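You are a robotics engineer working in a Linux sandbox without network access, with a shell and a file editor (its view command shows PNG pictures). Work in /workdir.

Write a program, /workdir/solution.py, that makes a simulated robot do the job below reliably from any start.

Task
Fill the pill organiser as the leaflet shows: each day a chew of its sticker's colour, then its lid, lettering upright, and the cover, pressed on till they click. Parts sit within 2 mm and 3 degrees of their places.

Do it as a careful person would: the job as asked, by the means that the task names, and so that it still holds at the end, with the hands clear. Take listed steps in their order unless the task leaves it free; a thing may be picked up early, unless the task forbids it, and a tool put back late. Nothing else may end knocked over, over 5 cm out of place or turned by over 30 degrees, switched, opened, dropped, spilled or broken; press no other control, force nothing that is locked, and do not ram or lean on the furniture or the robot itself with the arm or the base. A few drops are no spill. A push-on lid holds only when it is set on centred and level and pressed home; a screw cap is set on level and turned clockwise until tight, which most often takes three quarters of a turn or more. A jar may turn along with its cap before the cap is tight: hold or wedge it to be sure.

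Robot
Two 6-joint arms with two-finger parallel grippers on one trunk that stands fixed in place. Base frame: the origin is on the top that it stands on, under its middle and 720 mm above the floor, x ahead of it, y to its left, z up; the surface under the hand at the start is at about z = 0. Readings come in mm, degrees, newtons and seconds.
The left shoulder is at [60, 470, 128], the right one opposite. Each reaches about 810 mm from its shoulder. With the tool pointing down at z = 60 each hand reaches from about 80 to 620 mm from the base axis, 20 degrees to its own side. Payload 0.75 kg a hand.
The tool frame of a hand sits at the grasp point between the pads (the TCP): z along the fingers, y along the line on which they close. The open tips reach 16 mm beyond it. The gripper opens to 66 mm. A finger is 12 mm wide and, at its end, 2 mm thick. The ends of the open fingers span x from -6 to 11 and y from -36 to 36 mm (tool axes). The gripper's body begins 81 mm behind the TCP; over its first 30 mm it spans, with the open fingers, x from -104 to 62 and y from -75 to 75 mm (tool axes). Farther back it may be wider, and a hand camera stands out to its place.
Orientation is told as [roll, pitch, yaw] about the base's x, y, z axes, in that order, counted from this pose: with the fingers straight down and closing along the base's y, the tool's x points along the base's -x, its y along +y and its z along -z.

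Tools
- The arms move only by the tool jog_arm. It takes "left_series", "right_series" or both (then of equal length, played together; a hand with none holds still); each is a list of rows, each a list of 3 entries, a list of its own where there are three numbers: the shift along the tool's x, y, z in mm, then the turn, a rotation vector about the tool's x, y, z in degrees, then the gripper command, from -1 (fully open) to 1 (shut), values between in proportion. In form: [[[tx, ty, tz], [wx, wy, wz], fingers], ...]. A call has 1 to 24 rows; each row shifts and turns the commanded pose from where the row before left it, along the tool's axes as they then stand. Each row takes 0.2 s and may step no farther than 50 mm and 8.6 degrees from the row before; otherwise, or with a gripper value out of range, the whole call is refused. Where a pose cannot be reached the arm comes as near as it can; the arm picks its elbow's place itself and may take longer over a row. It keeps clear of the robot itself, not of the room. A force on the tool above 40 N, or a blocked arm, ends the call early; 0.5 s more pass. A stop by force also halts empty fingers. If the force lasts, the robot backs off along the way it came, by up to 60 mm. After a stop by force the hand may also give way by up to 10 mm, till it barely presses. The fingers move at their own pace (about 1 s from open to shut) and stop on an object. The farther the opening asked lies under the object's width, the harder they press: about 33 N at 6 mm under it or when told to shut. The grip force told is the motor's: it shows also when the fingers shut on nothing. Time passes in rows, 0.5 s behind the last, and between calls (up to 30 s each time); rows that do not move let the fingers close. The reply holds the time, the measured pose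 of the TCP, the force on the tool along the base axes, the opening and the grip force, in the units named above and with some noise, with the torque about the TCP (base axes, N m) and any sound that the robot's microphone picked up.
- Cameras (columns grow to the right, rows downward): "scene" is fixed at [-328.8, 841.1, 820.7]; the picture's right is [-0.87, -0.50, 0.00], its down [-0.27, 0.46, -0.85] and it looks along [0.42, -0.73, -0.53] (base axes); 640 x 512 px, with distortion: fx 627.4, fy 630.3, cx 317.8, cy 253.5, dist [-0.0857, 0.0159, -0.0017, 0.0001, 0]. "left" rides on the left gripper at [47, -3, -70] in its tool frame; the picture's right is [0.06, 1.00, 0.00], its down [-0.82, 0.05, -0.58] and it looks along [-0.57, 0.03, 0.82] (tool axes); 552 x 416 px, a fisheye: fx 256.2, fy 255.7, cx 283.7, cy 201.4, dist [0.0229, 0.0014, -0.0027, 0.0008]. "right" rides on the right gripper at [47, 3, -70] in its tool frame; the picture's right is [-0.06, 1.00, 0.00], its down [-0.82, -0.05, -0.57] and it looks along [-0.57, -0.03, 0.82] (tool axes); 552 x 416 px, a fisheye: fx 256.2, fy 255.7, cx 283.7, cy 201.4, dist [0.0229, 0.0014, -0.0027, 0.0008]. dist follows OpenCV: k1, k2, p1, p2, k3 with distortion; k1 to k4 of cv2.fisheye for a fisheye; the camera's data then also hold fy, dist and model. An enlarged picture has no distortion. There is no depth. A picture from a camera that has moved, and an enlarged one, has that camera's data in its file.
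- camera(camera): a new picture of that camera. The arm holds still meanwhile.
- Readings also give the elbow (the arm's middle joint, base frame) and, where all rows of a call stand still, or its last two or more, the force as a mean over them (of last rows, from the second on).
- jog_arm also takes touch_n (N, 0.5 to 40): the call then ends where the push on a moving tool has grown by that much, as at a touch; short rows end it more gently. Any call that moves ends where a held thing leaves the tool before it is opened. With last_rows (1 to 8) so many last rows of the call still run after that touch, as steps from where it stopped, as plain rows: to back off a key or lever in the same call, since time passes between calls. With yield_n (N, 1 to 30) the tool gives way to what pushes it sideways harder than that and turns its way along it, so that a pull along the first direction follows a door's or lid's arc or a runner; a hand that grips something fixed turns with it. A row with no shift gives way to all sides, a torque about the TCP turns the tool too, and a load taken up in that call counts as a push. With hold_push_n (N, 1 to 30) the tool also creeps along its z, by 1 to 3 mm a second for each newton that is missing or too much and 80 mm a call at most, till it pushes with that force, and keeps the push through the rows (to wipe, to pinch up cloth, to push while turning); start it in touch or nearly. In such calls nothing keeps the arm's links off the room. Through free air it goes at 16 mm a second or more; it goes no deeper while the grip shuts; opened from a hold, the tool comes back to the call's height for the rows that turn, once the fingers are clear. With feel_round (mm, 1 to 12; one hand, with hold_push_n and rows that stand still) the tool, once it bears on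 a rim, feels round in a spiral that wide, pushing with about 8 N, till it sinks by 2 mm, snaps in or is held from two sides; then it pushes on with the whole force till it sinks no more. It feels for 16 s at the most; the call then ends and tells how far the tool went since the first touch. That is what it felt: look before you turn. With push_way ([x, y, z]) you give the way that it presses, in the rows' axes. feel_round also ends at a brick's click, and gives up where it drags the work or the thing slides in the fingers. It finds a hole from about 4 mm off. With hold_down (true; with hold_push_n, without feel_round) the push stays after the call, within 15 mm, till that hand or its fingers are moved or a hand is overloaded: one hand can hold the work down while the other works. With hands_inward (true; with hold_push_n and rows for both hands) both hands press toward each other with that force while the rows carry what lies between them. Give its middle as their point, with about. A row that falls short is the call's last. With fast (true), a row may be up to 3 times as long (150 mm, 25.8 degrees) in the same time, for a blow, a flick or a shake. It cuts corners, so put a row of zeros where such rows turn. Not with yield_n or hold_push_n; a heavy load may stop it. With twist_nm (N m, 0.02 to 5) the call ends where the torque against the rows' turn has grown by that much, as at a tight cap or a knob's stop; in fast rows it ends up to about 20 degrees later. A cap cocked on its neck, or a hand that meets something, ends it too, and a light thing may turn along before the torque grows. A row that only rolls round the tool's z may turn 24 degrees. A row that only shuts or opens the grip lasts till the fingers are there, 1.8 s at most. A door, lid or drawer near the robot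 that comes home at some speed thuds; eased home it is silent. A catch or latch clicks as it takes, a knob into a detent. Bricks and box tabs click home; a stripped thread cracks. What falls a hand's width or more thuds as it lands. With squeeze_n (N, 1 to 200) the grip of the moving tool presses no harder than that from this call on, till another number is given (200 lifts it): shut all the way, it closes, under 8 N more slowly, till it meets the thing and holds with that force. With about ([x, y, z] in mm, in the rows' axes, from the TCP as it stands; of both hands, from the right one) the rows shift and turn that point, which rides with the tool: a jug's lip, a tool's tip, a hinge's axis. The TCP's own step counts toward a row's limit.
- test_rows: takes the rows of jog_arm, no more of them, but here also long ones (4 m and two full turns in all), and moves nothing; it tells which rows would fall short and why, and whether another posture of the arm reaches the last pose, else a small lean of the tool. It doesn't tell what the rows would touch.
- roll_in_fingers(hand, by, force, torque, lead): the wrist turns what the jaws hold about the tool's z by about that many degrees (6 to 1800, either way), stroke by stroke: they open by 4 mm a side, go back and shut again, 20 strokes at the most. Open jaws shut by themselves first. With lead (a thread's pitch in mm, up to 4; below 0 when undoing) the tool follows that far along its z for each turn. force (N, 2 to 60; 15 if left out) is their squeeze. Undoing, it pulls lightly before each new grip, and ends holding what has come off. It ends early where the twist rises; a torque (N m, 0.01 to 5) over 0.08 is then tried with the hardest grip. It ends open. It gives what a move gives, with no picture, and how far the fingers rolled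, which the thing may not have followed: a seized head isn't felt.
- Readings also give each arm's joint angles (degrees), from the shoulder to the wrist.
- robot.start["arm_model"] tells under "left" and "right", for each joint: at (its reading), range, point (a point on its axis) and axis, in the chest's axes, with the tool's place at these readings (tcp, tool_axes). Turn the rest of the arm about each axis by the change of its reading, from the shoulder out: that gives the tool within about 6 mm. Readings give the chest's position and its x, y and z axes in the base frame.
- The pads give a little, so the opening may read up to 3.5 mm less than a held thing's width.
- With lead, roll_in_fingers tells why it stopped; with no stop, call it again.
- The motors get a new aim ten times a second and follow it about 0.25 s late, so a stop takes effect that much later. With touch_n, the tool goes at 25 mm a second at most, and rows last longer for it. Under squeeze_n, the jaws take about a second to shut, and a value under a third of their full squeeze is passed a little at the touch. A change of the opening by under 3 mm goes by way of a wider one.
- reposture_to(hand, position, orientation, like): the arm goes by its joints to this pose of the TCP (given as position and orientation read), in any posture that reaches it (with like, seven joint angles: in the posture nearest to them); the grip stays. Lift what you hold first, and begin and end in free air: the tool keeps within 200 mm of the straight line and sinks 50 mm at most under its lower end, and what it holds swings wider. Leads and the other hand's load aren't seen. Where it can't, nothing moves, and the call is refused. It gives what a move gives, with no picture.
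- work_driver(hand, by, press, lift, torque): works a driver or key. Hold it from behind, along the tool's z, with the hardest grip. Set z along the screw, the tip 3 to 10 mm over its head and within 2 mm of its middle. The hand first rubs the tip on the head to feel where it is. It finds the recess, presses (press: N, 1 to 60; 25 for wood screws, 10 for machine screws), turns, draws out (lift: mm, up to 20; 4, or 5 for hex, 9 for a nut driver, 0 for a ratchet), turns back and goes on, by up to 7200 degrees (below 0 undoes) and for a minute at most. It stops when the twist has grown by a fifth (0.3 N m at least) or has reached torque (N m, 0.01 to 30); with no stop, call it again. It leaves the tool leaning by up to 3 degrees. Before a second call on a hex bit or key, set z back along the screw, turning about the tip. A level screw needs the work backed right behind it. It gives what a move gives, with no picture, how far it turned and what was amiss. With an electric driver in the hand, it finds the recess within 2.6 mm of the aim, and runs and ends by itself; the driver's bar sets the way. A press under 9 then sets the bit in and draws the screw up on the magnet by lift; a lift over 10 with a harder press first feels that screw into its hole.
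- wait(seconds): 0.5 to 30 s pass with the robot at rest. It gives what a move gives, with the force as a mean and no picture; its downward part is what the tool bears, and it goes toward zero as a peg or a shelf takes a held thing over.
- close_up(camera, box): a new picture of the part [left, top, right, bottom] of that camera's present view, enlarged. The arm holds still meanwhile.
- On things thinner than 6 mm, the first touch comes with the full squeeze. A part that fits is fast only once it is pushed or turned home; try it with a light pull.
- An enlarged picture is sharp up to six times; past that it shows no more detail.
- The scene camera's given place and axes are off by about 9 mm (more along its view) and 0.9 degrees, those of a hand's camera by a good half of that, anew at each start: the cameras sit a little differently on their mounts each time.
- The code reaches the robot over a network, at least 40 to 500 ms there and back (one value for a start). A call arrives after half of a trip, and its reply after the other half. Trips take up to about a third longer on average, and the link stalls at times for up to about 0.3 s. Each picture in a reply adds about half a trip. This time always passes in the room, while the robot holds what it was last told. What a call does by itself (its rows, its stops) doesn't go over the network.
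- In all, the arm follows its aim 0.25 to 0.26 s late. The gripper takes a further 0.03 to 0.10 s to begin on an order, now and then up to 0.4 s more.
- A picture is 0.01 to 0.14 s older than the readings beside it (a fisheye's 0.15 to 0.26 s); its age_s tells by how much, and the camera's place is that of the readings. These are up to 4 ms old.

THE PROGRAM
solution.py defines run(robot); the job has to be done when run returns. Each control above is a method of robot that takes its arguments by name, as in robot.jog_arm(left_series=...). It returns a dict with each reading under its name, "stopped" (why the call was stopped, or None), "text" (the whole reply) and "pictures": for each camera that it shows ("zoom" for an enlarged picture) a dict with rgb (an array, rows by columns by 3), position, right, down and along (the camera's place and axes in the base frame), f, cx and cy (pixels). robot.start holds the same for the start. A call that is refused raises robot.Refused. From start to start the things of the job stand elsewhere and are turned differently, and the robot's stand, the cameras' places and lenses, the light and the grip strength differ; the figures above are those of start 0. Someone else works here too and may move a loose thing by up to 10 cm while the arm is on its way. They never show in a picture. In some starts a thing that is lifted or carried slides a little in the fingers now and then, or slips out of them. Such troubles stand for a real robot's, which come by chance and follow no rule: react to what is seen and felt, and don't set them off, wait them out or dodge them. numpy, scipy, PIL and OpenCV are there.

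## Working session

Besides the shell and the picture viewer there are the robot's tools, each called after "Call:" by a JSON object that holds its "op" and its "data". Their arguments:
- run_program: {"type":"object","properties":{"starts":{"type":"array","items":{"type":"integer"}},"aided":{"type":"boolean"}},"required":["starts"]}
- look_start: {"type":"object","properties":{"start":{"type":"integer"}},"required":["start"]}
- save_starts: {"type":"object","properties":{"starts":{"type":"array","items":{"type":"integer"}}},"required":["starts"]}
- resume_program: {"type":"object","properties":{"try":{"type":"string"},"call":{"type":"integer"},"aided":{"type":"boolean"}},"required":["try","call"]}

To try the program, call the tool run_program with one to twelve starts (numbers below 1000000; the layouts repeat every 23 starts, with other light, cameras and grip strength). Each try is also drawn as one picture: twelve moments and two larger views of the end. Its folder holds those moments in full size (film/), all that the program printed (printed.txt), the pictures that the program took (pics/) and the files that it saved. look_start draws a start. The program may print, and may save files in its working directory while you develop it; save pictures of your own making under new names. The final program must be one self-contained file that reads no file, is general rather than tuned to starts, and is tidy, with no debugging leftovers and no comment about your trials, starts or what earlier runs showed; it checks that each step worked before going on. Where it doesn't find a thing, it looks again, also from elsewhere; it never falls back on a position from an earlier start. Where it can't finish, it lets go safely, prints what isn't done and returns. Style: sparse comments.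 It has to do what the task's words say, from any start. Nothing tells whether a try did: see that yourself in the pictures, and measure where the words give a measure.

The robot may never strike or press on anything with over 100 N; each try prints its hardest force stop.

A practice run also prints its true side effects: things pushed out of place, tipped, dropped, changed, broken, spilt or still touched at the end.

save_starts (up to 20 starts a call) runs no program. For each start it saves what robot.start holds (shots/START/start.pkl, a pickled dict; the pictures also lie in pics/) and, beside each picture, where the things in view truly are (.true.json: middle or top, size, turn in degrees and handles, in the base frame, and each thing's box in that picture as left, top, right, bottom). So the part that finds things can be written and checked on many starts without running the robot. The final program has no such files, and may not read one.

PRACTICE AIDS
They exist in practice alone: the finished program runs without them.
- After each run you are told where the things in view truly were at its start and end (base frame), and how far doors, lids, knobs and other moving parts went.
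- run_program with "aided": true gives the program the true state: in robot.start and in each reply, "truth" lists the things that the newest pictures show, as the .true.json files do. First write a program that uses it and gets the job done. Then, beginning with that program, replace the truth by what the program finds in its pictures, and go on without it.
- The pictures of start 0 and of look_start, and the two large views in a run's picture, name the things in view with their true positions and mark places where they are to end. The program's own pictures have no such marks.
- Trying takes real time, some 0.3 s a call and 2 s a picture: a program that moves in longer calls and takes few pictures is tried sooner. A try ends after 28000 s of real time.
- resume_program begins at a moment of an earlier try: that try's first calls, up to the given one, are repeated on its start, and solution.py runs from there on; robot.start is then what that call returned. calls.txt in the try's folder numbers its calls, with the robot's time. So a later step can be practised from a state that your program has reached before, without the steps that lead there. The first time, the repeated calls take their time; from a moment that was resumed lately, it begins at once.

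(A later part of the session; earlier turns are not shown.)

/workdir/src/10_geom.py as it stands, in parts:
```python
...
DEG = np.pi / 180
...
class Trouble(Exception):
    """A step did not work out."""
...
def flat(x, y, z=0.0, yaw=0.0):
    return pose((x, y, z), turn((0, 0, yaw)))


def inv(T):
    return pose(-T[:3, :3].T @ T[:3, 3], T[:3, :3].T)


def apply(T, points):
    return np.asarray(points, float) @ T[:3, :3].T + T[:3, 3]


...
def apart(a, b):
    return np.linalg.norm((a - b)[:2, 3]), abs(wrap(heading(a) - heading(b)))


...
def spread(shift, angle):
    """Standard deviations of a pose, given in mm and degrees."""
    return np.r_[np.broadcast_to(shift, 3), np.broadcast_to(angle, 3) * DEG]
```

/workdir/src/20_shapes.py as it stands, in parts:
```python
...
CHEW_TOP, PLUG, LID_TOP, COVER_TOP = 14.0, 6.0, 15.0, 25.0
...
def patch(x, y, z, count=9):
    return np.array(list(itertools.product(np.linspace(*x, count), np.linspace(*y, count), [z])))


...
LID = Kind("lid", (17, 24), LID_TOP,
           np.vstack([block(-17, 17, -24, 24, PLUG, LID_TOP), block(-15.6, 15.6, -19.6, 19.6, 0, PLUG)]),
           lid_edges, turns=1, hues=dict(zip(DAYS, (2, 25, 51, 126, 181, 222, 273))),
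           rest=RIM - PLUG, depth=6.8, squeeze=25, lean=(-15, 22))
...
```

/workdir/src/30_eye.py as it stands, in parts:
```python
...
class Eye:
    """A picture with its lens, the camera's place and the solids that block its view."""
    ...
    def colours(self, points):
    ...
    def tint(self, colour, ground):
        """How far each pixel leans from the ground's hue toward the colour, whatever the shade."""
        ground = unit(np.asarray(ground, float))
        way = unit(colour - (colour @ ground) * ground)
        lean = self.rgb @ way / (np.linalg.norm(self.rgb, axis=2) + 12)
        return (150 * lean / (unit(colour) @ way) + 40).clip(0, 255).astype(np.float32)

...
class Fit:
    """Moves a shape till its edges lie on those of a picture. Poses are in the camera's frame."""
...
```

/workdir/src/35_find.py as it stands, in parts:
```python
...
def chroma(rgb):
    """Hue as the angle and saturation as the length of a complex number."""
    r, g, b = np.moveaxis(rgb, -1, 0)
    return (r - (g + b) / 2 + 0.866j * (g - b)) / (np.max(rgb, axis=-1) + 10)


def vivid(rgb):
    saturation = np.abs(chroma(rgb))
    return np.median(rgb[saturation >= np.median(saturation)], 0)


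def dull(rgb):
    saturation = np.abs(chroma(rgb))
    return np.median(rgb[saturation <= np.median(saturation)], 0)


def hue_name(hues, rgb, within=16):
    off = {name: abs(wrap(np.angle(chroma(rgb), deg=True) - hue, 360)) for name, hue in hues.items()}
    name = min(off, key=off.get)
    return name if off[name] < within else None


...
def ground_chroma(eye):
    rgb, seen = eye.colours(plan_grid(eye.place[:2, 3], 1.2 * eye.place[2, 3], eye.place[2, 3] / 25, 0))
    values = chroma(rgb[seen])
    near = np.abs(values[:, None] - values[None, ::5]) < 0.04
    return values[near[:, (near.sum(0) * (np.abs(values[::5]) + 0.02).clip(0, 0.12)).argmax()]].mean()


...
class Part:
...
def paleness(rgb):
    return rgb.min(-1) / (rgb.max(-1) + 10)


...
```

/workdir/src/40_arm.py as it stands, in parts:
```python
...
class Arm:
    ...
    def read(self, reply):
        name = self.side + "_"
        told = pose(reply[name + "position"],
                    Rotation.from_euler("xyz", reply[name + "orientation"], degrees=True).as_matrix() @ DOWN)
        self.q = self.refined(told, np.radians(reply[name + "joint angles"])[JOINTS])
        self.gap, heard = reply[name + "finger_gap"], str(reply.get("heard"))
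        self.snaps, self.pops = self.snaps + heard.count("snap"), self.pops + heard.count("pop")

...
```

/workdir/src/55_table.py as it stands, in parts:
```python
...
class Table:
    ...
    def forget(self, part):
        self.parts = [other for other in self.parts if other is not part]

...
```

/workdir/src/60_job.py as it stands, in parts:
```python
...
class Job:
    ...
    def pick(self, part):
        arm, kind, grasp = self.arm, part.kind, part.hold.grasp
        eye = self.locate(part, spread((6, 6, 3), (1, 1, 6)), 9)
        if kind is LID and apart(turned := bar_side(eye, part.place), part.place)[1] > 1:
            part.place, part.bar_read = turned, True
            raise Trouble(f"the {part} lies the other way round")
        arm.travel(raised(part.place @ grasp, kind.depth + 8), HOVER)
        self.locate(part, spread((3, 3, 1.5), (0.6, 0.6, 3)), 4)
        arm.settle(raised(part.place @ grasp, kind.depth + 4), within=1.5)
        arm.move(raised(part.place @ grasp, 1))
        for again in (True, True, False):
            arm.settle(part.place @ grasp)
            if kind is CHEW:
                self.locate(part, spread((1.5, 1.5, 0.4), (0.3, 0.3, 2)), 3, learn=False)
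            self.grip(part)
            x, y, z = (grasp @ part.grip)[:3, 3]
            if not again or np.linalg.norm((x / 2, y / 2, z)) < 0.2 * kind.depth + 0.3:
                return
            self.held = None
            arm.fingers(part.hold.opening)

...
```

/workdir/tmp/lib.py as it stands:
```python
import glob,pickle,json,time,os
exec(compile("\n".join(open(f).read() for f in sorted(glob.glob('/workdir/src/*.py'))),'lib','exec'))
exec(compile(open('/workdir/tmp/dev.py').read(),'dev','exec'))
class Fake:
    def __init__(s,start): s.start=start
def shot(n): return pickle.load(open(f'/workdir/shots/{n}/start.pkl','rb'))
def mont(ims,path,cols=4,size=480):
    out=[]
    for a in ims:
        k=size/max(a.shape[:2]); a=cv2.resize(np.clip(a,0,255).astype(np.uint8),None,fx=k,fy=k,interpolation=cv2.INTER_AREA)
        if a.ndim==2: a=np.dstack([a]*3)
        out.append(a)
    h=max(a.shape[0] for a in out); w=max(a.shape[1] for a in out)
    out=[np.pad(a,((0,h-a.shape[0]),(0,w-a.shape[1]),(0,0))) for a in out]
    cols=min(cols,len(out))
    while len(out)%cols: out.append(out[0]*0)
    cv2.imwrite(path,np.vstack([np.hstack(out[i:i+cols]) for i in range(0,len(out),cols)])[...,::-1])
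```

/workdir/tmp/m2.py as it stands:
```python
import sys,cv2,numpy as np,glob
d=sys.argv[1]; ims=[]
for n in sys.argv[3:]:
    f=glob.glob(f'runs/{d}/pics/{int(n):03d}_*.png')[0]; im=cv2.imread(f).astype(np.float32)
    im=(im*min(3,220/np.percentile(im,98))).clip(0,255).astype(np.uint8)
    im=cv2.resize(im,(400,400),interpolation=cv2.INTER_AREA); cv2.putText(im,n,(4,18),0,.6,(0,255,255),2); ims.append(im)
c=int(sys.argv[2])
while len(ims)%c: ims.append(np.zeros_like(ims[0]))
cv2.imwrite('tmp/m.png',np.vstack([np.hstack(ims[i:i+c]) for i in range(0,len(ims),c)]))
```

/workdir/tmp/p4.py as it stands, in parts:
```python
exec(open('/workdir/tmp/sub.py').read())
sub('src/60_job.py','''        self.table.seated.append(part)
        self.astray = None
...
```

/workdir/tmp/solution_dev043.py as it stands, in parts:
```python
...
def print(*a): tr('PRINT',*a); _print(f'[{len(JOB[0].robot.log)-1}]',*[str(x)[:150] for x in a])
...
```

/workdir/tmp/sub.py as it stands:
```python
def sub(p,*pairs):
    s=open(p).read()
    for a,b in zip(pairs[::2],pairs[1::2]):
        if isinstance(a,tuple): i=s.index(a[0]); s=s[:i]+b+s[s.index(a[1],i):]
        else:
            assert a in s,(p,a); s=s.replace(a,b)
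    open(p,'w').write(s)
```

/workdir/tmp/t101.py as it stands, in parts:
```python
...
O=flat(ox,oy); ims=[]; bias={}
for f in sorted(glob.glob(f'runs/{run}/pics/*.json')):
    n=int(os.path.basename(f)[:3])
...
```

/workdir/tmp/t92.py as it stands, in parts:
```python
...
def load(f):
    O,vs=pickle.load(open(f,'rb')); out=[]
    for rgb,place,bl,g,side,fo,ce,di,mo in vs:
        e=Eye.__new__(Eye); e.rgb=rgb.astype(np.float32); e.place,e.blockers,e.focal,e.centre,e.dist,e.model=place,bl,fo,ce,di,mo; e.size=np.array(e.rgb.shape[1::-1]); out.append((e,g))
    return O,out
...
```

View /workdir/runs/068_start148/film.png

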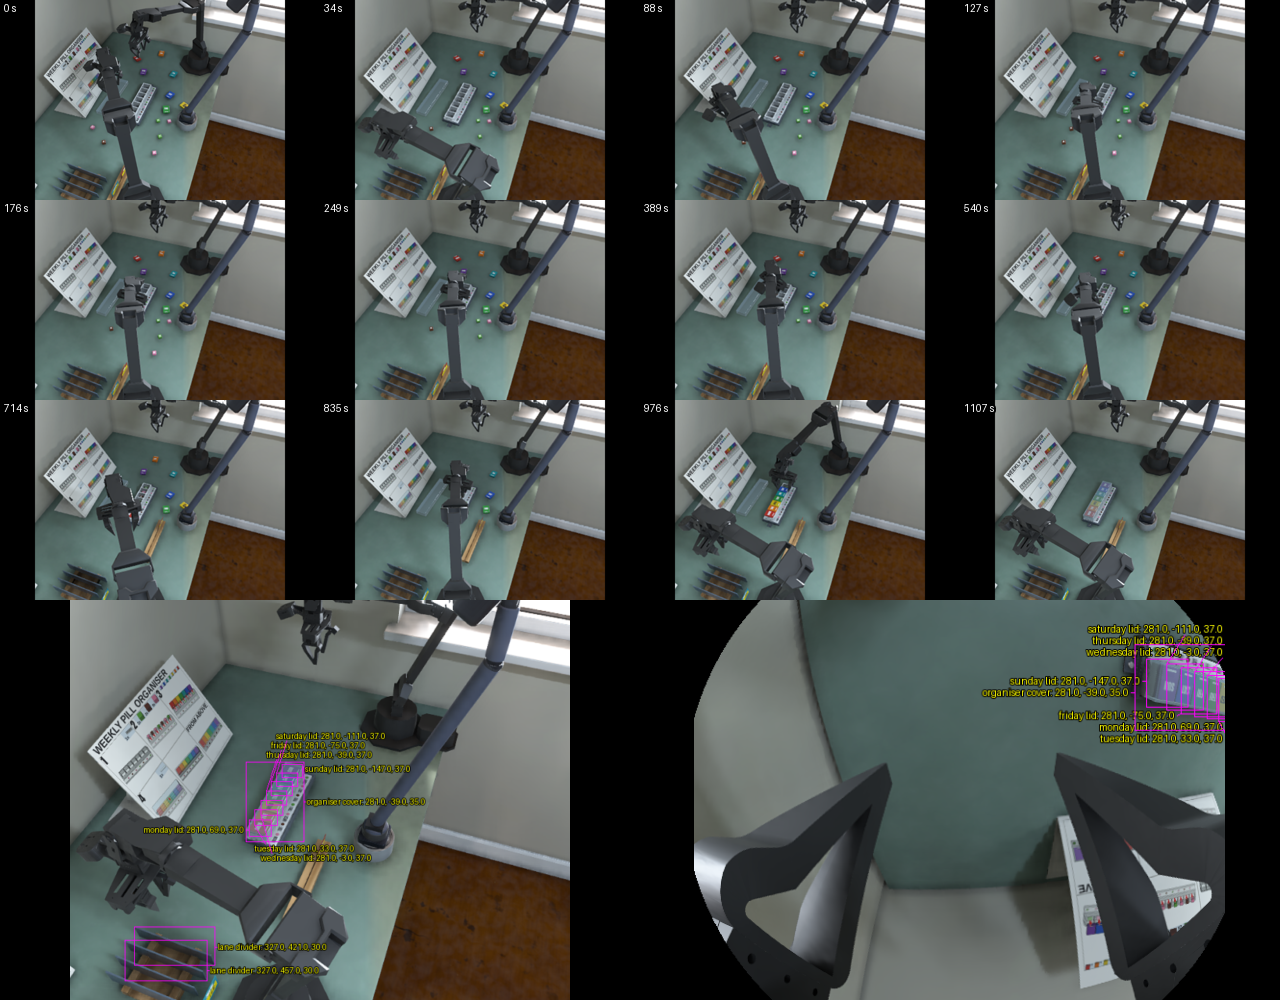

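```bash
cd /workdir; ls runs/068_start148/pics/*.png | xargs -n1 basename | awk -F_ '$1>430 && $1<530' | tr '\n' ' '; python3 tmp/m2.py 068_start148 4 58 59 450 452 454 $(ls runs/068_start148/pics/*.png | xargs -n1 basename | awk -F_ '$1>454 && $1<520 {print $1+0}' | head -7); cat runs/068_start148/printed.txt; sed -n 1,110p src/35_find.py
```

```text
436_zoom.png 441_zoom.png 446_right.png 450_left.png 452_zoom.png 454_zoom.png 473_left.png 475_zoom.png 477_left.png 481_right.png 485_right.png 488_right.png 491_right.png 494_right.png 497_right.png 500_right.png 504_left.png 508_left.png 512_left.png 515_left.png 519_right.png 521_zoom.png 523_zoom.png 529_zoom.png Trying again: the Tuesday lid is not where it was
The organiser is filled and closed.
# ---------------------------------------------------------------- finding things

def chroma(rgb):
    """Hue as the angle and saturation as the length of a complex number."""
    r, g, b = np.moveaxis(rgb, -1, 0)
    return (r - (g + b) / 2 + 0.866j * (g - b)) / (np.max(rgb, axis=-1) + 10)


def vivid(rgb):
    saturation = np.abs(chroma(rgb))
    return np.median(rgb[saturation >= np.median(saturation)], 0)


def dull(rgb):
    saturation = np.abs(chroma(rgb))
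    return np.median(rgb[saturation <= np.median(saturation)], 0)


def hue_name(hues, rgb, within=16):
    off = {name: abs(wrap(np.angle(chroma(rgb), deg=True) - hue, 360)) for name, hue in hues.items()}
    name = min(off, key=off.get)
    return name if off[name] < within else None


def plan_grid(centre, half, pitch, z):
    """Points of a level plane; rows run along x and columns along y."""
    half = np.broadcast_to(half, 2)
    x, y = (c + np.arange(-h, h + pitch / 2, pitch) for c, h in zip(centre, half))
    return np.stack(np.broadcast_arrays(x[:, None], y[None], float(z)), -1)


def footprint(points, place, half, margin=0.0):
    local = apply(inv(levelled(place)), points)
    return (np.abs(local[..., :2]) < np.add(half, margin)).all(-1)


def box_mean(image, weight, yaw, pitch, x, y):
    """For each place of a plan, the weighted mean over a box turned by yaw, and how much of it counted."""
    reach = int(np.hypot(np.abs(x).max(), np.abs(y).max()) / pitch + 1) * pitch
    local = apply(flat(0, 0, 0, -yaw), plan_grid((0, 0), reach, pitch, 0))
    kernel = np.prod([((high - low + pitch) / 2 - np.abs(local[..., k] - (low + high) / 2)).clip(0, pitch)
                      for k, (low, high) in enumerate((x, y))], 0).astype(np.float32)
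    total, share = (cv2.filter2D(a.astype(np.float32), -1, kernel / kernel.sum(), borderType=cv2.BORDER_CONSTANT)
                    for a in (image * weight, weight))
    return total / np.maximum(share, 1e-3), share


def peaks(scores, grid, yaws, count, apart):
    found, scores = [], np.array(scores)
    for _ in range(count):
        k, i, j = np.unravel_index(scores.argmax(), scores.shape)
        found.append((scores[k, i, j], flat(*grid[i, j, :2], 0, yaws[k])))
        scores[:, np.linalg.norm(grid - grid[i, j], axis=2) < apart] = -np.inf
    return found


def organiser_guesses(eye):
    """Places where a ladder of thin pale walls shows, both ways round."""
    grid = plan_grid(eye.place[:2, 3], 330, 2, RIM)
    rgb, seen = eye.colours(grid)
    light = np.log(rgb.min(2) + 10)
    ridge = (light - cv2.GaussianBlur(light, (0, 0), 2.5)).clip(-0.2, 0.2) * seen
    yaws, scores = np.arange(0, 180, 2) * DEG, []
    for yaw in yaws:
        x, y, _ = np.moveaxis(np.abs(apply(flat(0, 0, 0, -yaw), plan_grid((0, 0), 136, 2, 0))), -1, 0)
        walls = ((np.abs(x - 22) < 2) + 2 * (np.abs(y % PITCH - PITCH / 2) < 2)) * (x < 24) * (y < 128)
        scores.append(cv2.filter2D(ridge, -1, walls.astype(np.float32), borderType=cv2.BORDER_CONSTANT))
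    return [place @ flat(0, 0, 0, half_turn) @ pose((-CELL_X, 0, 0))
            for _, place in peaks(scores, grid, yaws, 3, 20) for half_turn in (0, np.pi)]


def slide_along(eye, fit, sigma):
    """The cells look alike, so the fit is tried a cell or two further each way."""
    return max((Fit(eye, organiser_edges, fit.pose @ pose((0, k * PITCH, 0)), sigma, 8, fit.pivot) for k in range(-2, 3)),
               key=lambda other: other.score)


def first_sight(eyes):
    for eye in eyes:
        fits = [Fit(eye, organiser_edges, inv(eye.place) @ guess, spread(12, 3), 8, (0, 0, 20))
                for guess in organiser_guesses(eye)]
        fit = slide_along(eye, max(fits, key=lambda fit: fit.score), spread(12, 3))
        if fit.score > 330 and fit.share > 0.85:
            return eye, fit
    return None


def white_balance(eyes, organiser):
    casts = []
    for eye in eyes:
        rgb, seen = eye.colours(apply(organiser, patch((-38, -21), (-125, 125), 16, 30)))
        if seen.sum() > 100:
            rgb = rgb[seen]
            casts.append(unit(np.median(rgb[rgb.min(1) >= np.percentile(rgb.min(1), 60)], 0)))
    return np.median(casts, 0) * 3 ** 0.5 if casts else np.ones(3, np.float32)


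def sticker_colour(eyes, organiser, day):
    votes = dict.fromkeys(CHEW.hues, 0)
    for eye in eyes:
        rgb, seen = eye.colours(apply(organiser, sticker(day) + patch((-2.5, 2.5), (-2.5, 2.5), 0, 5)))
        if seen.all():
            colour = vivid(rgb)
            votes[hue_name(CHEW.hues, colour, 180)] += abs(chroma(colour)) * sharpness(eye, organiser @ pose(sticker(day)))
    return max(votes, key=votes.get)


def sharpness(eye, place):
    """How good a view the picture has of a place: 1 from 300 mm straight above."""
    ray = place[:3, 3] - eye.place[:3, 3]
```

View /workdir/tmp/m.png

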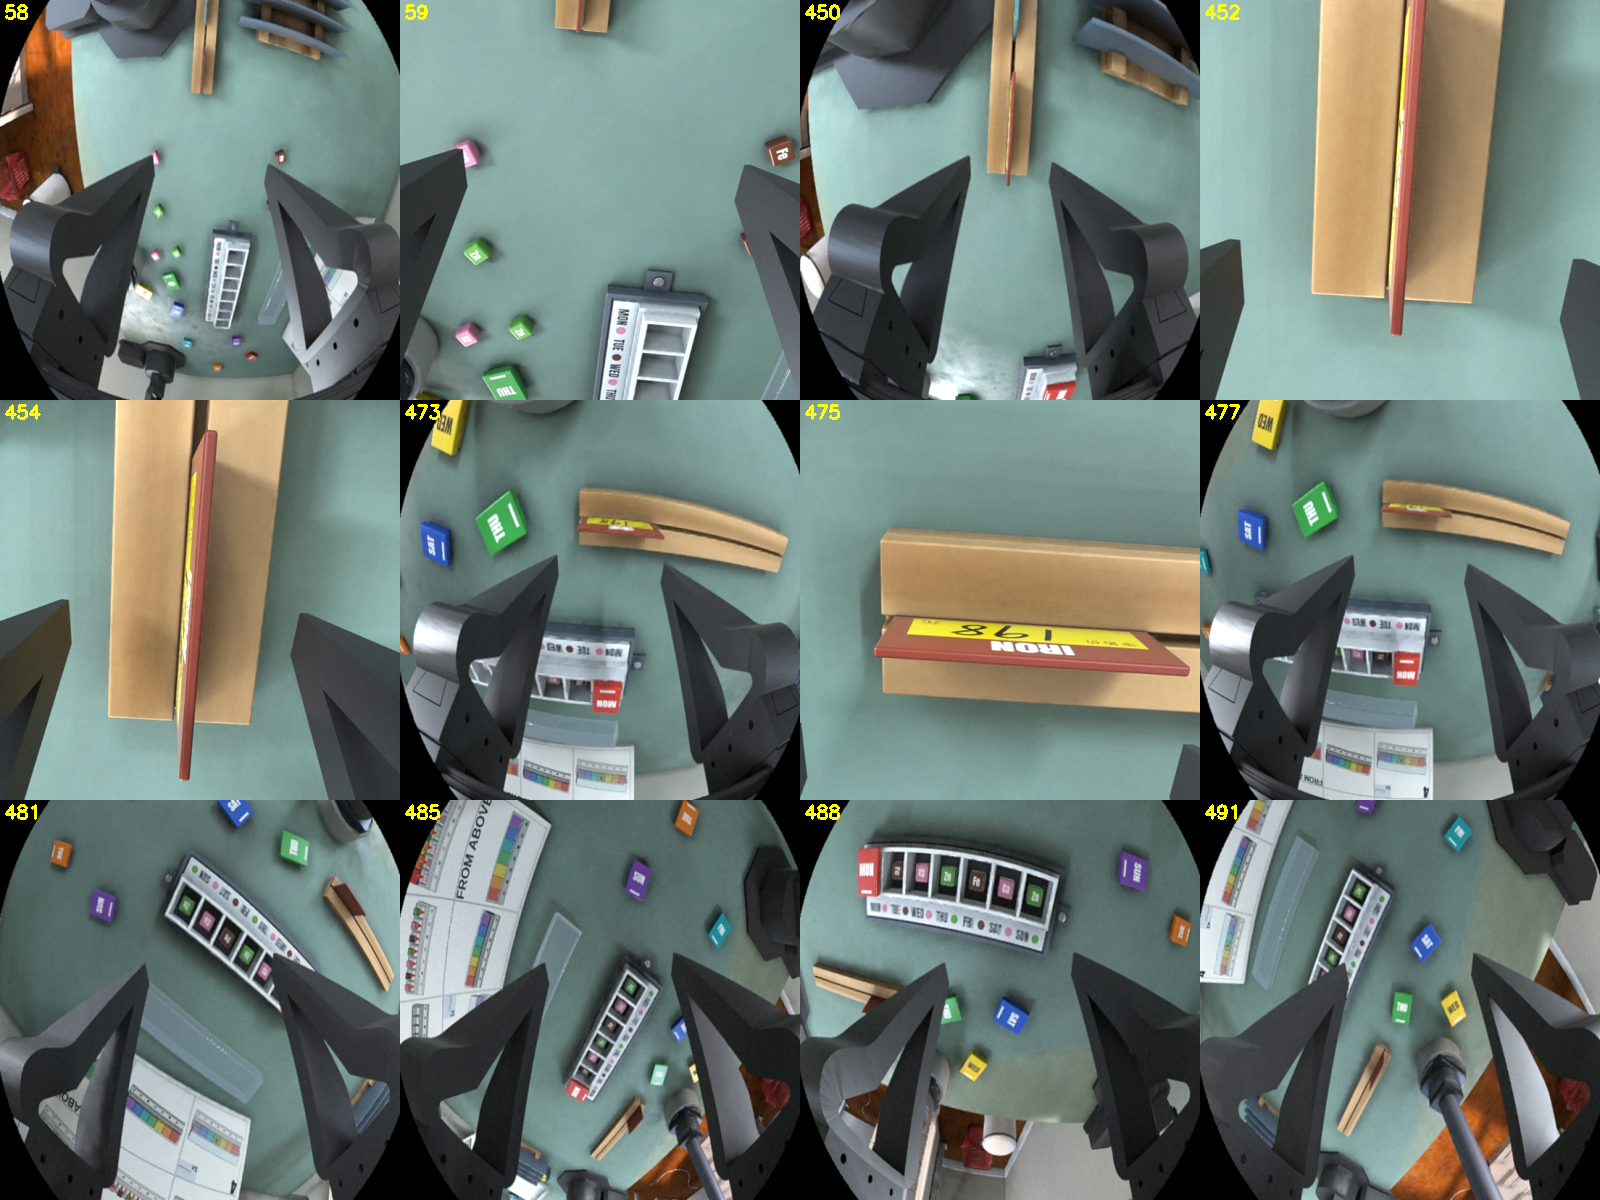

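```bash
cd /workdir; sed -n 110,200p src/35_find.py; grep -n "def colours" -A12 src/50_world.py src/20_shapes.py src/35_find.py | head -30; cat tmp/rp3.py | head -40
```

```text
    ray = place[:3, 3] - eye.place[:3, 3]
    return (300 * ray[2] / (ray @ ray)) ** 2


def ground_chroma(eye):
    rgb, seen = eye.colours(plan_grid(eye.place[:2, 3], 1.2 * eye.place[2, 3], eye.place[2, 3] / 25, 0))
    values = chroma(rgb[seen])
    near = np.abs(values[:, None] - values[None, ::5]) < 0.04
    return values[near[:, (near.sum(0) * (np.abs(values[::5]) + 0.02).clip(0, 0.12)).argmax()]].mean()


def bare(rgb, ground):
    tone = chroma(rgb)
    lean = np.real((tone - ground) * np.exp(-2j * np.pi / 3))
    return (lean > -0.5 * np.real(ground * np.exp(-2j * np.pi / 3))) & (np.abs(tone - ground) < 0.17)


def side_wall(eyes, side):
    """How far out to this side the table ends at something else, seen as a long straight step in hue."""
    grid, total, weight = plan_grid((330, side * 720), (170, 220), 4, 0), 0, 1e-3
    for eye in eyes:
        rgb, seen = eye.colours(grid)
        tone, ray = chroma(rgb), np.linalg.norm(grid[:, 3:-3] - eye.place[:3, 3], axis=2)
        near = seen[:, 6:] * seen[:, :-6] * (eye.place[2, 3] / ray) ** 4
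        total, weight = total + near * (tone[:, 6:] - tone[:, :-6]), weight + near
    steps = np.hypot(*np.median([np.real(total / weight), np.imag(total / weight)], 1))
    return abs(grid[0, 3 + steps.argmax(), 1]) if steps.max() > 0.04 else np.inf


class Part:
    def __init__(self, kind, name, place, weight=1.0):
        self.kind, self.name, self.place, self.weight = kind, name, place, weight
        self.hold = self.grip = self.lettering = self.seat = self.day = None
        self.bar_read = False

    def __str__(self):
        return f"{self.name} {self.kind.name}"

    def colours(self, eye, place):
        (x, y), top = self.kind.half, self.kind.top
        inside, seen = eye.colours(apply(place, patch((-0.8 * x, 0.8 * x), (-0.75 * y, 0.75 * y), top, 15)))
        outside, around = eye.colours(apply(place, frame(-x - 12, x + 12, -y - 12, y + 12, top / 2, 2)[:, :3]))
        if seen.sum() < 20 or around.sum() < 8:
            raise Trouble(f"the {self} is out of view")
        return inside[seen], outside[around]


def paleness(rgb):
    return rgb.min(-1) / (rgb.max(-1) + 10)


def bar_side(eye, place):
    ends = []
    for side in (1, -1):
        strips = apply(place, [patch((-6 * side, 6 * side), ((y - 0.7) * side, (y + 0.7) * side), LID_TOP, 4)
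                               for y in np.arange(-22, -16, 0.75)])
        pale = paleness(eye.colours(strips)[0]).mean(1)
        ends.append(pale[1:-1].max() - pale[-1])
    return place @ flat(0, 0, 0, np.pi * (ends[1] > ends[0]))


def spot_parts(eye):
    height = eye.place[2, 3]
    pitch = np.clip(height / 220, 0.7, 1.5)
    grid = plan_grid(eye.place[:2, 3], 1.6 * height, pitch, 12)
    rgb, seen = eye.colours(grid)
    ground = ground_chroma(eye)
    strength, table = np.abs(chroma(rgb) - ground), bare(rgb, ground)
    labels, _ = ndimage.label(ndimage.binary_opening(ndimage.binary_fill_holes(seen & (strength > 0.19))))
    found = []
    for number, box in enumerate(ndimage.find_objects(labels), 1):
        box = tuple(slice(max(s.start - int(9 / pitch), 0), s.stop + int(9 / pitch)) for s in box)
        blob = labels[box] == number
        if not 120 < blob.sum() * pitch ** 2 < 3500 or not seen[box][ndimage.binary_dilation(blob)].all():
            continue
        away = ndimage.distance_transform_edt(~blob) * pitch
        ring = (away > 3) & (away < 9) & seen[box]
        core = blob & (strength[box] > 0.5 * np.percentile(strength[box][blob], 80))
        points = grid[box][core][:, :2].astype(np.float32)
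        (x, y), size, angle = cv2.minAreaRect(points)
        slant = np.hypot(*((x, y) - eye.place[:2, 3])) / height
        for kind in (CHEW, LID):
            excess = np.sort(size) - 2 * kind.half
            name = hue_name(kind.hues, vivid(rgb[box][core]))
            solid = cv2.contourArea(cv2.convexHull(points)) > 0.7 * np.prod(size) < 2.3 * blob.sum() * pitch ** 2
            if name and solid and ((excess > -6) & (excess < 5 + 11 * slant)).all() and table[box][ring].mean() > 0.35:
                place = flat(x, y, 0, (angle + 90 * (size[0] > size[1])) * DEG)
                place[:2, 3] += (place[:2, 3] - eye.place[:2, 3]) / height * (3 if kind is CHEW else 1)
                if kind is LID:
                    place = bar_side(eye, place)
                found.append(Part(kind, name, place, table[box][ring].mean() * sharpness(eye, place)))
src/35_find.py:148:    def colours(self, eye, place):
src/35_find.py-149-        (x, y), top = self.kind.half, self.kind.top
src/35_find.py-150-        inside, seen = eye.colours(apply(place, patch((-0.8 * x, 0.8 * x), (-0.75 * y, 0.75 * y), top, 15)))
src/35_find.py-151-        outside, around = eye.colours(apply(place, frame(-x - 12, x + 12, -y - 12, y + 12, top / 2, 2)[:, :3]))
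src/35_find.py-152-        if seen.sum() < 20 or around.sum() < 8:
src/35_find.py-153-            raise Trouble(f"the {self} is out of view")
src/35_find.py-154-        return inside[seen], outside[around]
src/35_find.py-155-
src/35_find.py-156-
src/35_find.py-157-def paleness(rgb):
src/35_find.py-158-    return rgb.min(-1) / (rgb.max(-1) + 10)
src/35_find.py-159-
src/35_find.py-160-
# replays a run with the present sources, prints chosen trace lines
exec(open('/workdir/tmp/lib.py').read())
exec(open('/workdir/tmp/trace.py').read())
import sys,re
flush=lambda:EYES.clear()
class Done(BaseException): pass
class Replay:
    Refused=KeyError
    def __init__(s,log,n): s.L=log[:n]; s.start=log[0][2]; s.log=[log[0]]
    def __getattr__(s,n):
        def f(**k):
            if len(s.log)>=len(s.L) or s.L[len(s.log)][0]!=n: raise Done
            s.log.append(s.L[len(s.log)]); r=s.log[-1][2]; return {**r,'pictures':{c:{**p,'rgb':cv2.imdecode(p['rgb'],1)} for c,p in r['pictures'].items()}}
        return f
R=Replay(pickle.load(open(f'runs/{sys.argv[1]}/log.pkl','rb')),10000)
m0=resource.getrusage(0).ru_maxrss//1024
try: _run(R)
except (Done,KeyboardInterrupt): pass
_print(sys.argv[1],len(R.log),len(R.L),'MB',m0,resource.getrusage(0).ru_maxrss//1024,'views',len(JOB[0].table.views))
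for i,l in enumerate(TR):
    if re.search(sys.argv[2],l): _print(TR[i-1][:50],l[:150])
```

```bash
cd /workdir; nproc; cat > tmp/t112.py <<'EOF'
exec(open('/workdir/tmp/lib.py').read())
import sys
def bars(eye,place):
    ends=[]
    for side in (1,-1):
        strips=apply(place,[patch((-6*side,6*side),((y-0.7)*side,(y+0.7)*side),LID_TOP,4) for y in np.arange(-22,-16,0.75)])
        pale=paleness(eye.colours(strips)[0]).mean(1); ends.append(pale[1:-1].max()-pale[-1])
    return ends
run=sys.argv[1]; out=[]; prev=''
fs=sorted(glob.glob(f'runs/{run}/pics/*.json'),key=lambda f:int(os.path.basename(f).split('_')[0]))
for a,f in zip(fs,fs[1:]):
    n=int(os.path.basename(f).split('_')[0])
    if 'zoom' not in f or 'zoom' in a or n<300: continue
    p=json.load(open(f)); p['rgb']=cv2.imread(f[:-4]+'png')[...,::-1]; e=Eye(p)
    if e.place[2,3]>215: continue
    ray=e.place[:3,:3]@np.r_[(e.size/2-e.centre)/e.focal,1]; c=e.place[:3,3]+ray*(10-e.place[2,3])/ray[2]
    rgb,ok=e.colours(c+patch((-14,14),(-14,14),0,15)); name=hue_name(LID.hues,vivid(rgb[ok]),20)
    if not name or np.mean(np.abs(chroma(rgb[ok])-chroma(vivid(rgb[ok])))<0.2)<0.5: continue
    part=Part(LID,name,None); best=None
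    for yaw in range(0,180,20):
        g=flat(*c[:2],0,yaw*DEG)
        try: i,o=part.colours(e,g)
        except Trouble: continue
        if best is None: tint=e.tint(vivid(i),dull(o))
        fit=Fit(e,LID.edges,inv(e.place)@g,spread((6,6,12),(3,3,12)),9,LID.pivot,tint)
        if best is None or fit.score>best.score: best=fit
    if best is None: continue
    best=Fit(e,LID.edges,best.pose,spread((6,6,12),(3,3,6)),3,LID.pivot,tint)
    if best.share>0.5: out.append(f'{n}{name[:2]}:{best.share:.2f}/{max(bars(e,e.place@best.pose)):.2f}')
print(run[4:],*out)
EOF
export OMP_NUM_THREADS=1 OPENBLAS_NUM_THREADS=1; time (ls runs | grep "^068\|^065" | timeout 100 xargs -P $(nproc) -n1 python3 tmp/t112.py 2>&1 | tail -30)
```

```text
2
start134 327Fr:0.91/0.00 560We:0.96/0.55 586Th:0.76/0.41 614Fr:0.99/0.57 638Sa:0.68/0.35 664Su:0.92/0.39
start135 453Mo:0.97/0.58 463Mo:0.95/0.59 496Tu:0.93/0.67 528We:0.96/0.70 572Th:0.68/0.49 593Fr:0.83/0.65 617Sa:0.64/0.57 653Su:0.87/0.40 674Su:0.75/0.43
start136 397Mo:0.95/0.52 472We:0.92/0.61 495Th:0.69/0.35 523Fr:0.63/0.67 547Sa:0.76/0.56 576Su:0.84/0.17
start137 545Mo:0.92/0.37 571Tu:0.95/0.72 596We:0.90/0.65 620Th:0.72/0.51 649Fr:0.94/0.62 710Su:0.73/0.47
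start138 622Mo:0.95/0.60 647Tu:0.54/0.71 671We:0.68/0.64 840Th:0.70/0.00 852Th:0.87/0.46 876Fr:0.88/0.60 900Sa:0.83/0.56 927Su:0.76/0.42
start139 453Mo:0.85/0.51 477Tu:0.87/0.60 503We:0.71/0.53 526Th:0.91/0.46 555Fr:0.54/0.60 583Sa:0.71/0.54 611Su:0.59/0.34 633Su:0.92/0.41
start140 454Mo:0.90/0.39 481Tu:0.92/0.57 511We:0.74/0.51 534Th:0.76/0.41 589Sa:0.75/0.56 599Sa:0.75/0.58 623Su:0.94/0.41
start141 593Mo:0.98/0.55 639Tu:0.96/0.63 669We:0.63/0.73 700Th:0.71/0.54 756Sa:0.53/0.53 785Su:0.63/0.33
start142 362Fr:0.92/0.00 571Mo:0.99/0.46 648Tu:0.72/0.42 669Tu:0.94/0.63 702We:0.98/0.56 747Th:0.97/0.18 783Fr:0.75/0.48 816Sa:0.76/0.39
start143 549Mo:0.72/0.28 602We:0.96/0.57 631Th:0.74/0.31 658Fr:0.91/0.29 688Sa:0.96/0.54 718Su:0.89/0.34
start144 727Tu:0.58/0.19 762We:0.94/0.58 794Th:0.96/0.31 860Sa:0.86/0.60 893Su:0.69/0.39
start145 586Tu:0.76/0.59 618We:0.72/0.60 679Fr:0.86/0.66 709Sa:0.72/0.57 734Su:0.94/0.33
start146 581Mo:0.78/0.53 611Tu:0.96/0.43 668We:0.75/0.62 702Th:0.82/0.26 736Fr:0.95/0.64 763Sa:0.90/0.42 787Su:0.92/0.41
start147 505Mo:0.76/0.39 537Tu:0.94/0.41 566We:0.94/0.73 592Th:0.71/0.27 622Fr:0.76/0.73 648Sa:0.97/0.52 674Su:0.75/0.46
start148 417Mo:0.75/0.54 452Tu:0.61/0.02 475Tu:0.52/0.07 521Tu:0.95/0.64 552We:0.72/0.64 582Th:0.66/0.48 613Fr:0.92/0.62 639Sa:0.79/0.55 673Su:0.72/0.37
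start149 479Th:0.77/0.01 548Mo:0.78/0.42 572Mo:0.90/0.57 613Tu:0.74/0.40 660We:0.88/0.57 688Th:0.69/0.24 802Sa:0.51/0.55 830Su:0.73/0.45
start150 613Mo:0.84/0.53 645Tu:0.69/0.67 668Tu:0.98/0.60 699We:0.73/0.57 726Th:0.94/0.30 763Fr:0.91/0.63 788Sa:0.94/0.61 813Su:0.70/0.47
start151 465Mo:0.52/0.21 504Tu:0.76/0.55 548We:0.76/0.58 579Th:0.96/0.43 608Fr:0.61/0.32 634Sa:0.76/0.51 659Su:0.76/0.38
start152 670Mo:0.98/0.58 700Tu:0.72/0.62 734We:0.72/0.61 759Th:0.64/0.43 789Fr:0.79/0.57 817Sa:0.84/0.62 852Su:0.96/0.36
start153 673Mo:0.68/0.37 749We:0.72/0.33 781Th:0.97/0.29 843Sa:0.96/0.45 871Su:0.66/0.36 891Su:0.97/0.46
real	0m58.328s
user	0m56.418s
sys	0m1.385s
```

```bash
cd /workdir; cp -r src old/src068; cat > tmp/ed.py <<'EOF'
exec(open('tmp/sub.py').read())
sub('src/35_find.py','''def bar_side(eye, place):
    ends = []
''','''def bar_marks(eye, place):
    """How much of a white bar shows at either end of a lid."""
    ends = []
''','''    return place @ flat(0, 0, 0, np.pi * (ends[1] > ends[0]))
''','''    return ends


def bar_side(eye, place):
    return place @ flat(0, 0, 0, np.pi * np.argmax(bar_marks(eye, place)))
''','''    rgb, seen = eye.colours(grid)
    ground = ground_chroma(eye)
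    strength''','''    rgb, seen = eye.colours(grid)
    seen[[0, -1]] = seen[:, [0, -1]] = False
    ground = ground_chroma(eye)
    strength''')
sub('src/60_job.py','''        if kind is LID and apart(turned''','''        if kind is LID and max(bar_marks(eye, part.place)) < 0.1:
            self.table.forget(part)
            raise Trouble(f"what looked like the {part} has no white bar")
        if kind is LID and apart(turned''')
EOF
python3 tmp/ed.py; cat tmp/lib.py | head -8; cat > tmp/t113.py <<'EOF'
exec(open('/workdir/tmp/lib.py').read())
new=spot_parts
src=open('old/src068/35_find.py').read(); exec(src[src.index('def spot_parts'):].split('\n\n\n')[0].replace('spot_parts','old'))
for f in sorted(glob.glob('runs/068_start148/pics/*t.json')):
    n=int(os.path.basename(f)[:3])
    if n==0 or 65<n<449 or n>480: continue
    p=json.load(open(f)); p['rgb']=cv2.imread(f[:-4]+'png')[...,::-1]; e=Eye(p); a,b=old(e),new(e)
    g=lambda L:[(*q.place[:2,3].astype(int).tolist(),round(float(q.weight),2)) for q in L if q.name=='Tuesday']
    print(n,len(a),len(b),g(a),g(b),end=' | ')
EOF
timeout 60 python3 tmp/t113.py
python3 - <<'EOF'
import cv2,numpy as np
ims=[]
for r,n in (('065_start138',840),('068_start149',479),('065_start134',327),('065_start142',362),('065_start136',576),('065_start142',747),('068_start144',727),('068_start151',465)):
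    im=cv2.resize(cv2.imread(f'/workdir/runs/{r}/pics/{n}_zoom.png'),(260,260),interpolation=cv2.INTER_AREA); cv2.putText(im,f'{r[9:]}/{n}',(4,18),0,.6,(0,255,255),2); ims.append(im)
cv2.imwrite('/workdir/tmp/m.png',np.vstack([np.hstack(ims[:4]),np.hstack(ims[4:])]))
EOF
```

```text
import glob,pickle,json,time,os
exec(compile("\n".join(open(f).read() for f in sorted(glob.glob('/workdir/src/*.py'))),'lib','exec'))
exec(compile(open('/workdir/tmp/dev.py').read(),'dev','exec'))
class Fake:
    def __init__(s,start): s.start=start
def shot(n): return pickle.load(open(f'/workdir/shots/{n}/start.pkl','rb'))
def mont(ims,path,cols=4,size=480):
    out=[]
5 4 4 [(313, -462, 0.15)] [(313, -462, 0.15)] | 10 4 3 [] [] | 14 7 6 [] [] | 19 12 11 [(141, 349, 0.07)] [] | 24 11 10 [] [] | 28 3 3 [(310, -476, 0.59)] [(310, -476, 0.59)] | 33 3 3 [(308, -465, 0.64)] [(308, -465, 0.64)] | 39 3 3 [] [] | 44 8 7 [] [] | 49 6 6 [] [] | 53 12 12 [] [] | 58 6 6 [] [] | 63 5 5 [] [] | 450 0 0 [] [] | 473 2 2 [] [] | 477 2 2 [] [] | 
```

View /workdir/tmp/m.png

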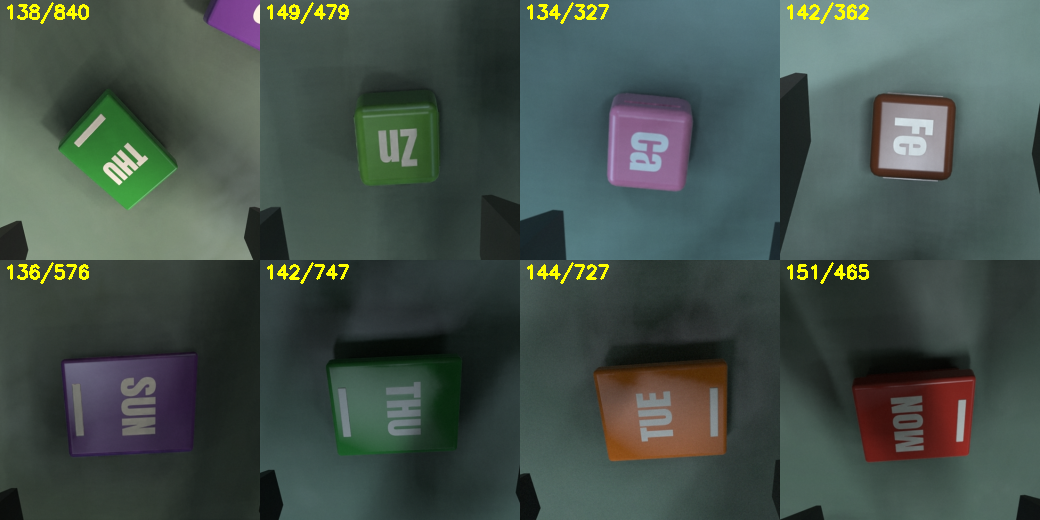

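```bash
cd /workdir; cat > tmp/ed.py <<'EOF'
exec(open('tmp/sub.py').read())
sub('src/60_job.py','''if kind is LID and max(bar_marks(eye, part.place)) < 0.1:''','''if kind is LID and part.weight <= 0.3 and max(bar_marks(eye, part.place)) < 0.1:''')
EOF
python3 tmp/ed.py; cat src/*.py > solution.py; python3 -m py_compile solution.py && awk 'length>128' solution.py | wc -l; diff old/solution_068.py solution.py; cp solution.py old/solution_069.py
```

```text
0
651c651,652
< def bar_side(eye, place):
---
> def bar_marks(eye, place):
>     """How much of a white bar shows at either end of a lid."""
658c659,663
<     return place @ flat(0, 0, 0, np.pi * (ends[1] > ends[0]))
---
>     return ends
> 
> 
> def bar_side(eye, place):
>     return place @ flat(0, 0, 0, np.pi * np.argmax(bar_marks(eye, place)))
665a671
>     seen[[0, -1]] = seen[:, [0, -1]] = False
1683a1690,1692
>         if kind is LID and part.weight <= 0.3 and max(bar_marks(eye, part.place)) < 0.1:
>             self.table.forget(part)
>             raise Trouble(f"what looked like the {part} has no white bar")
```

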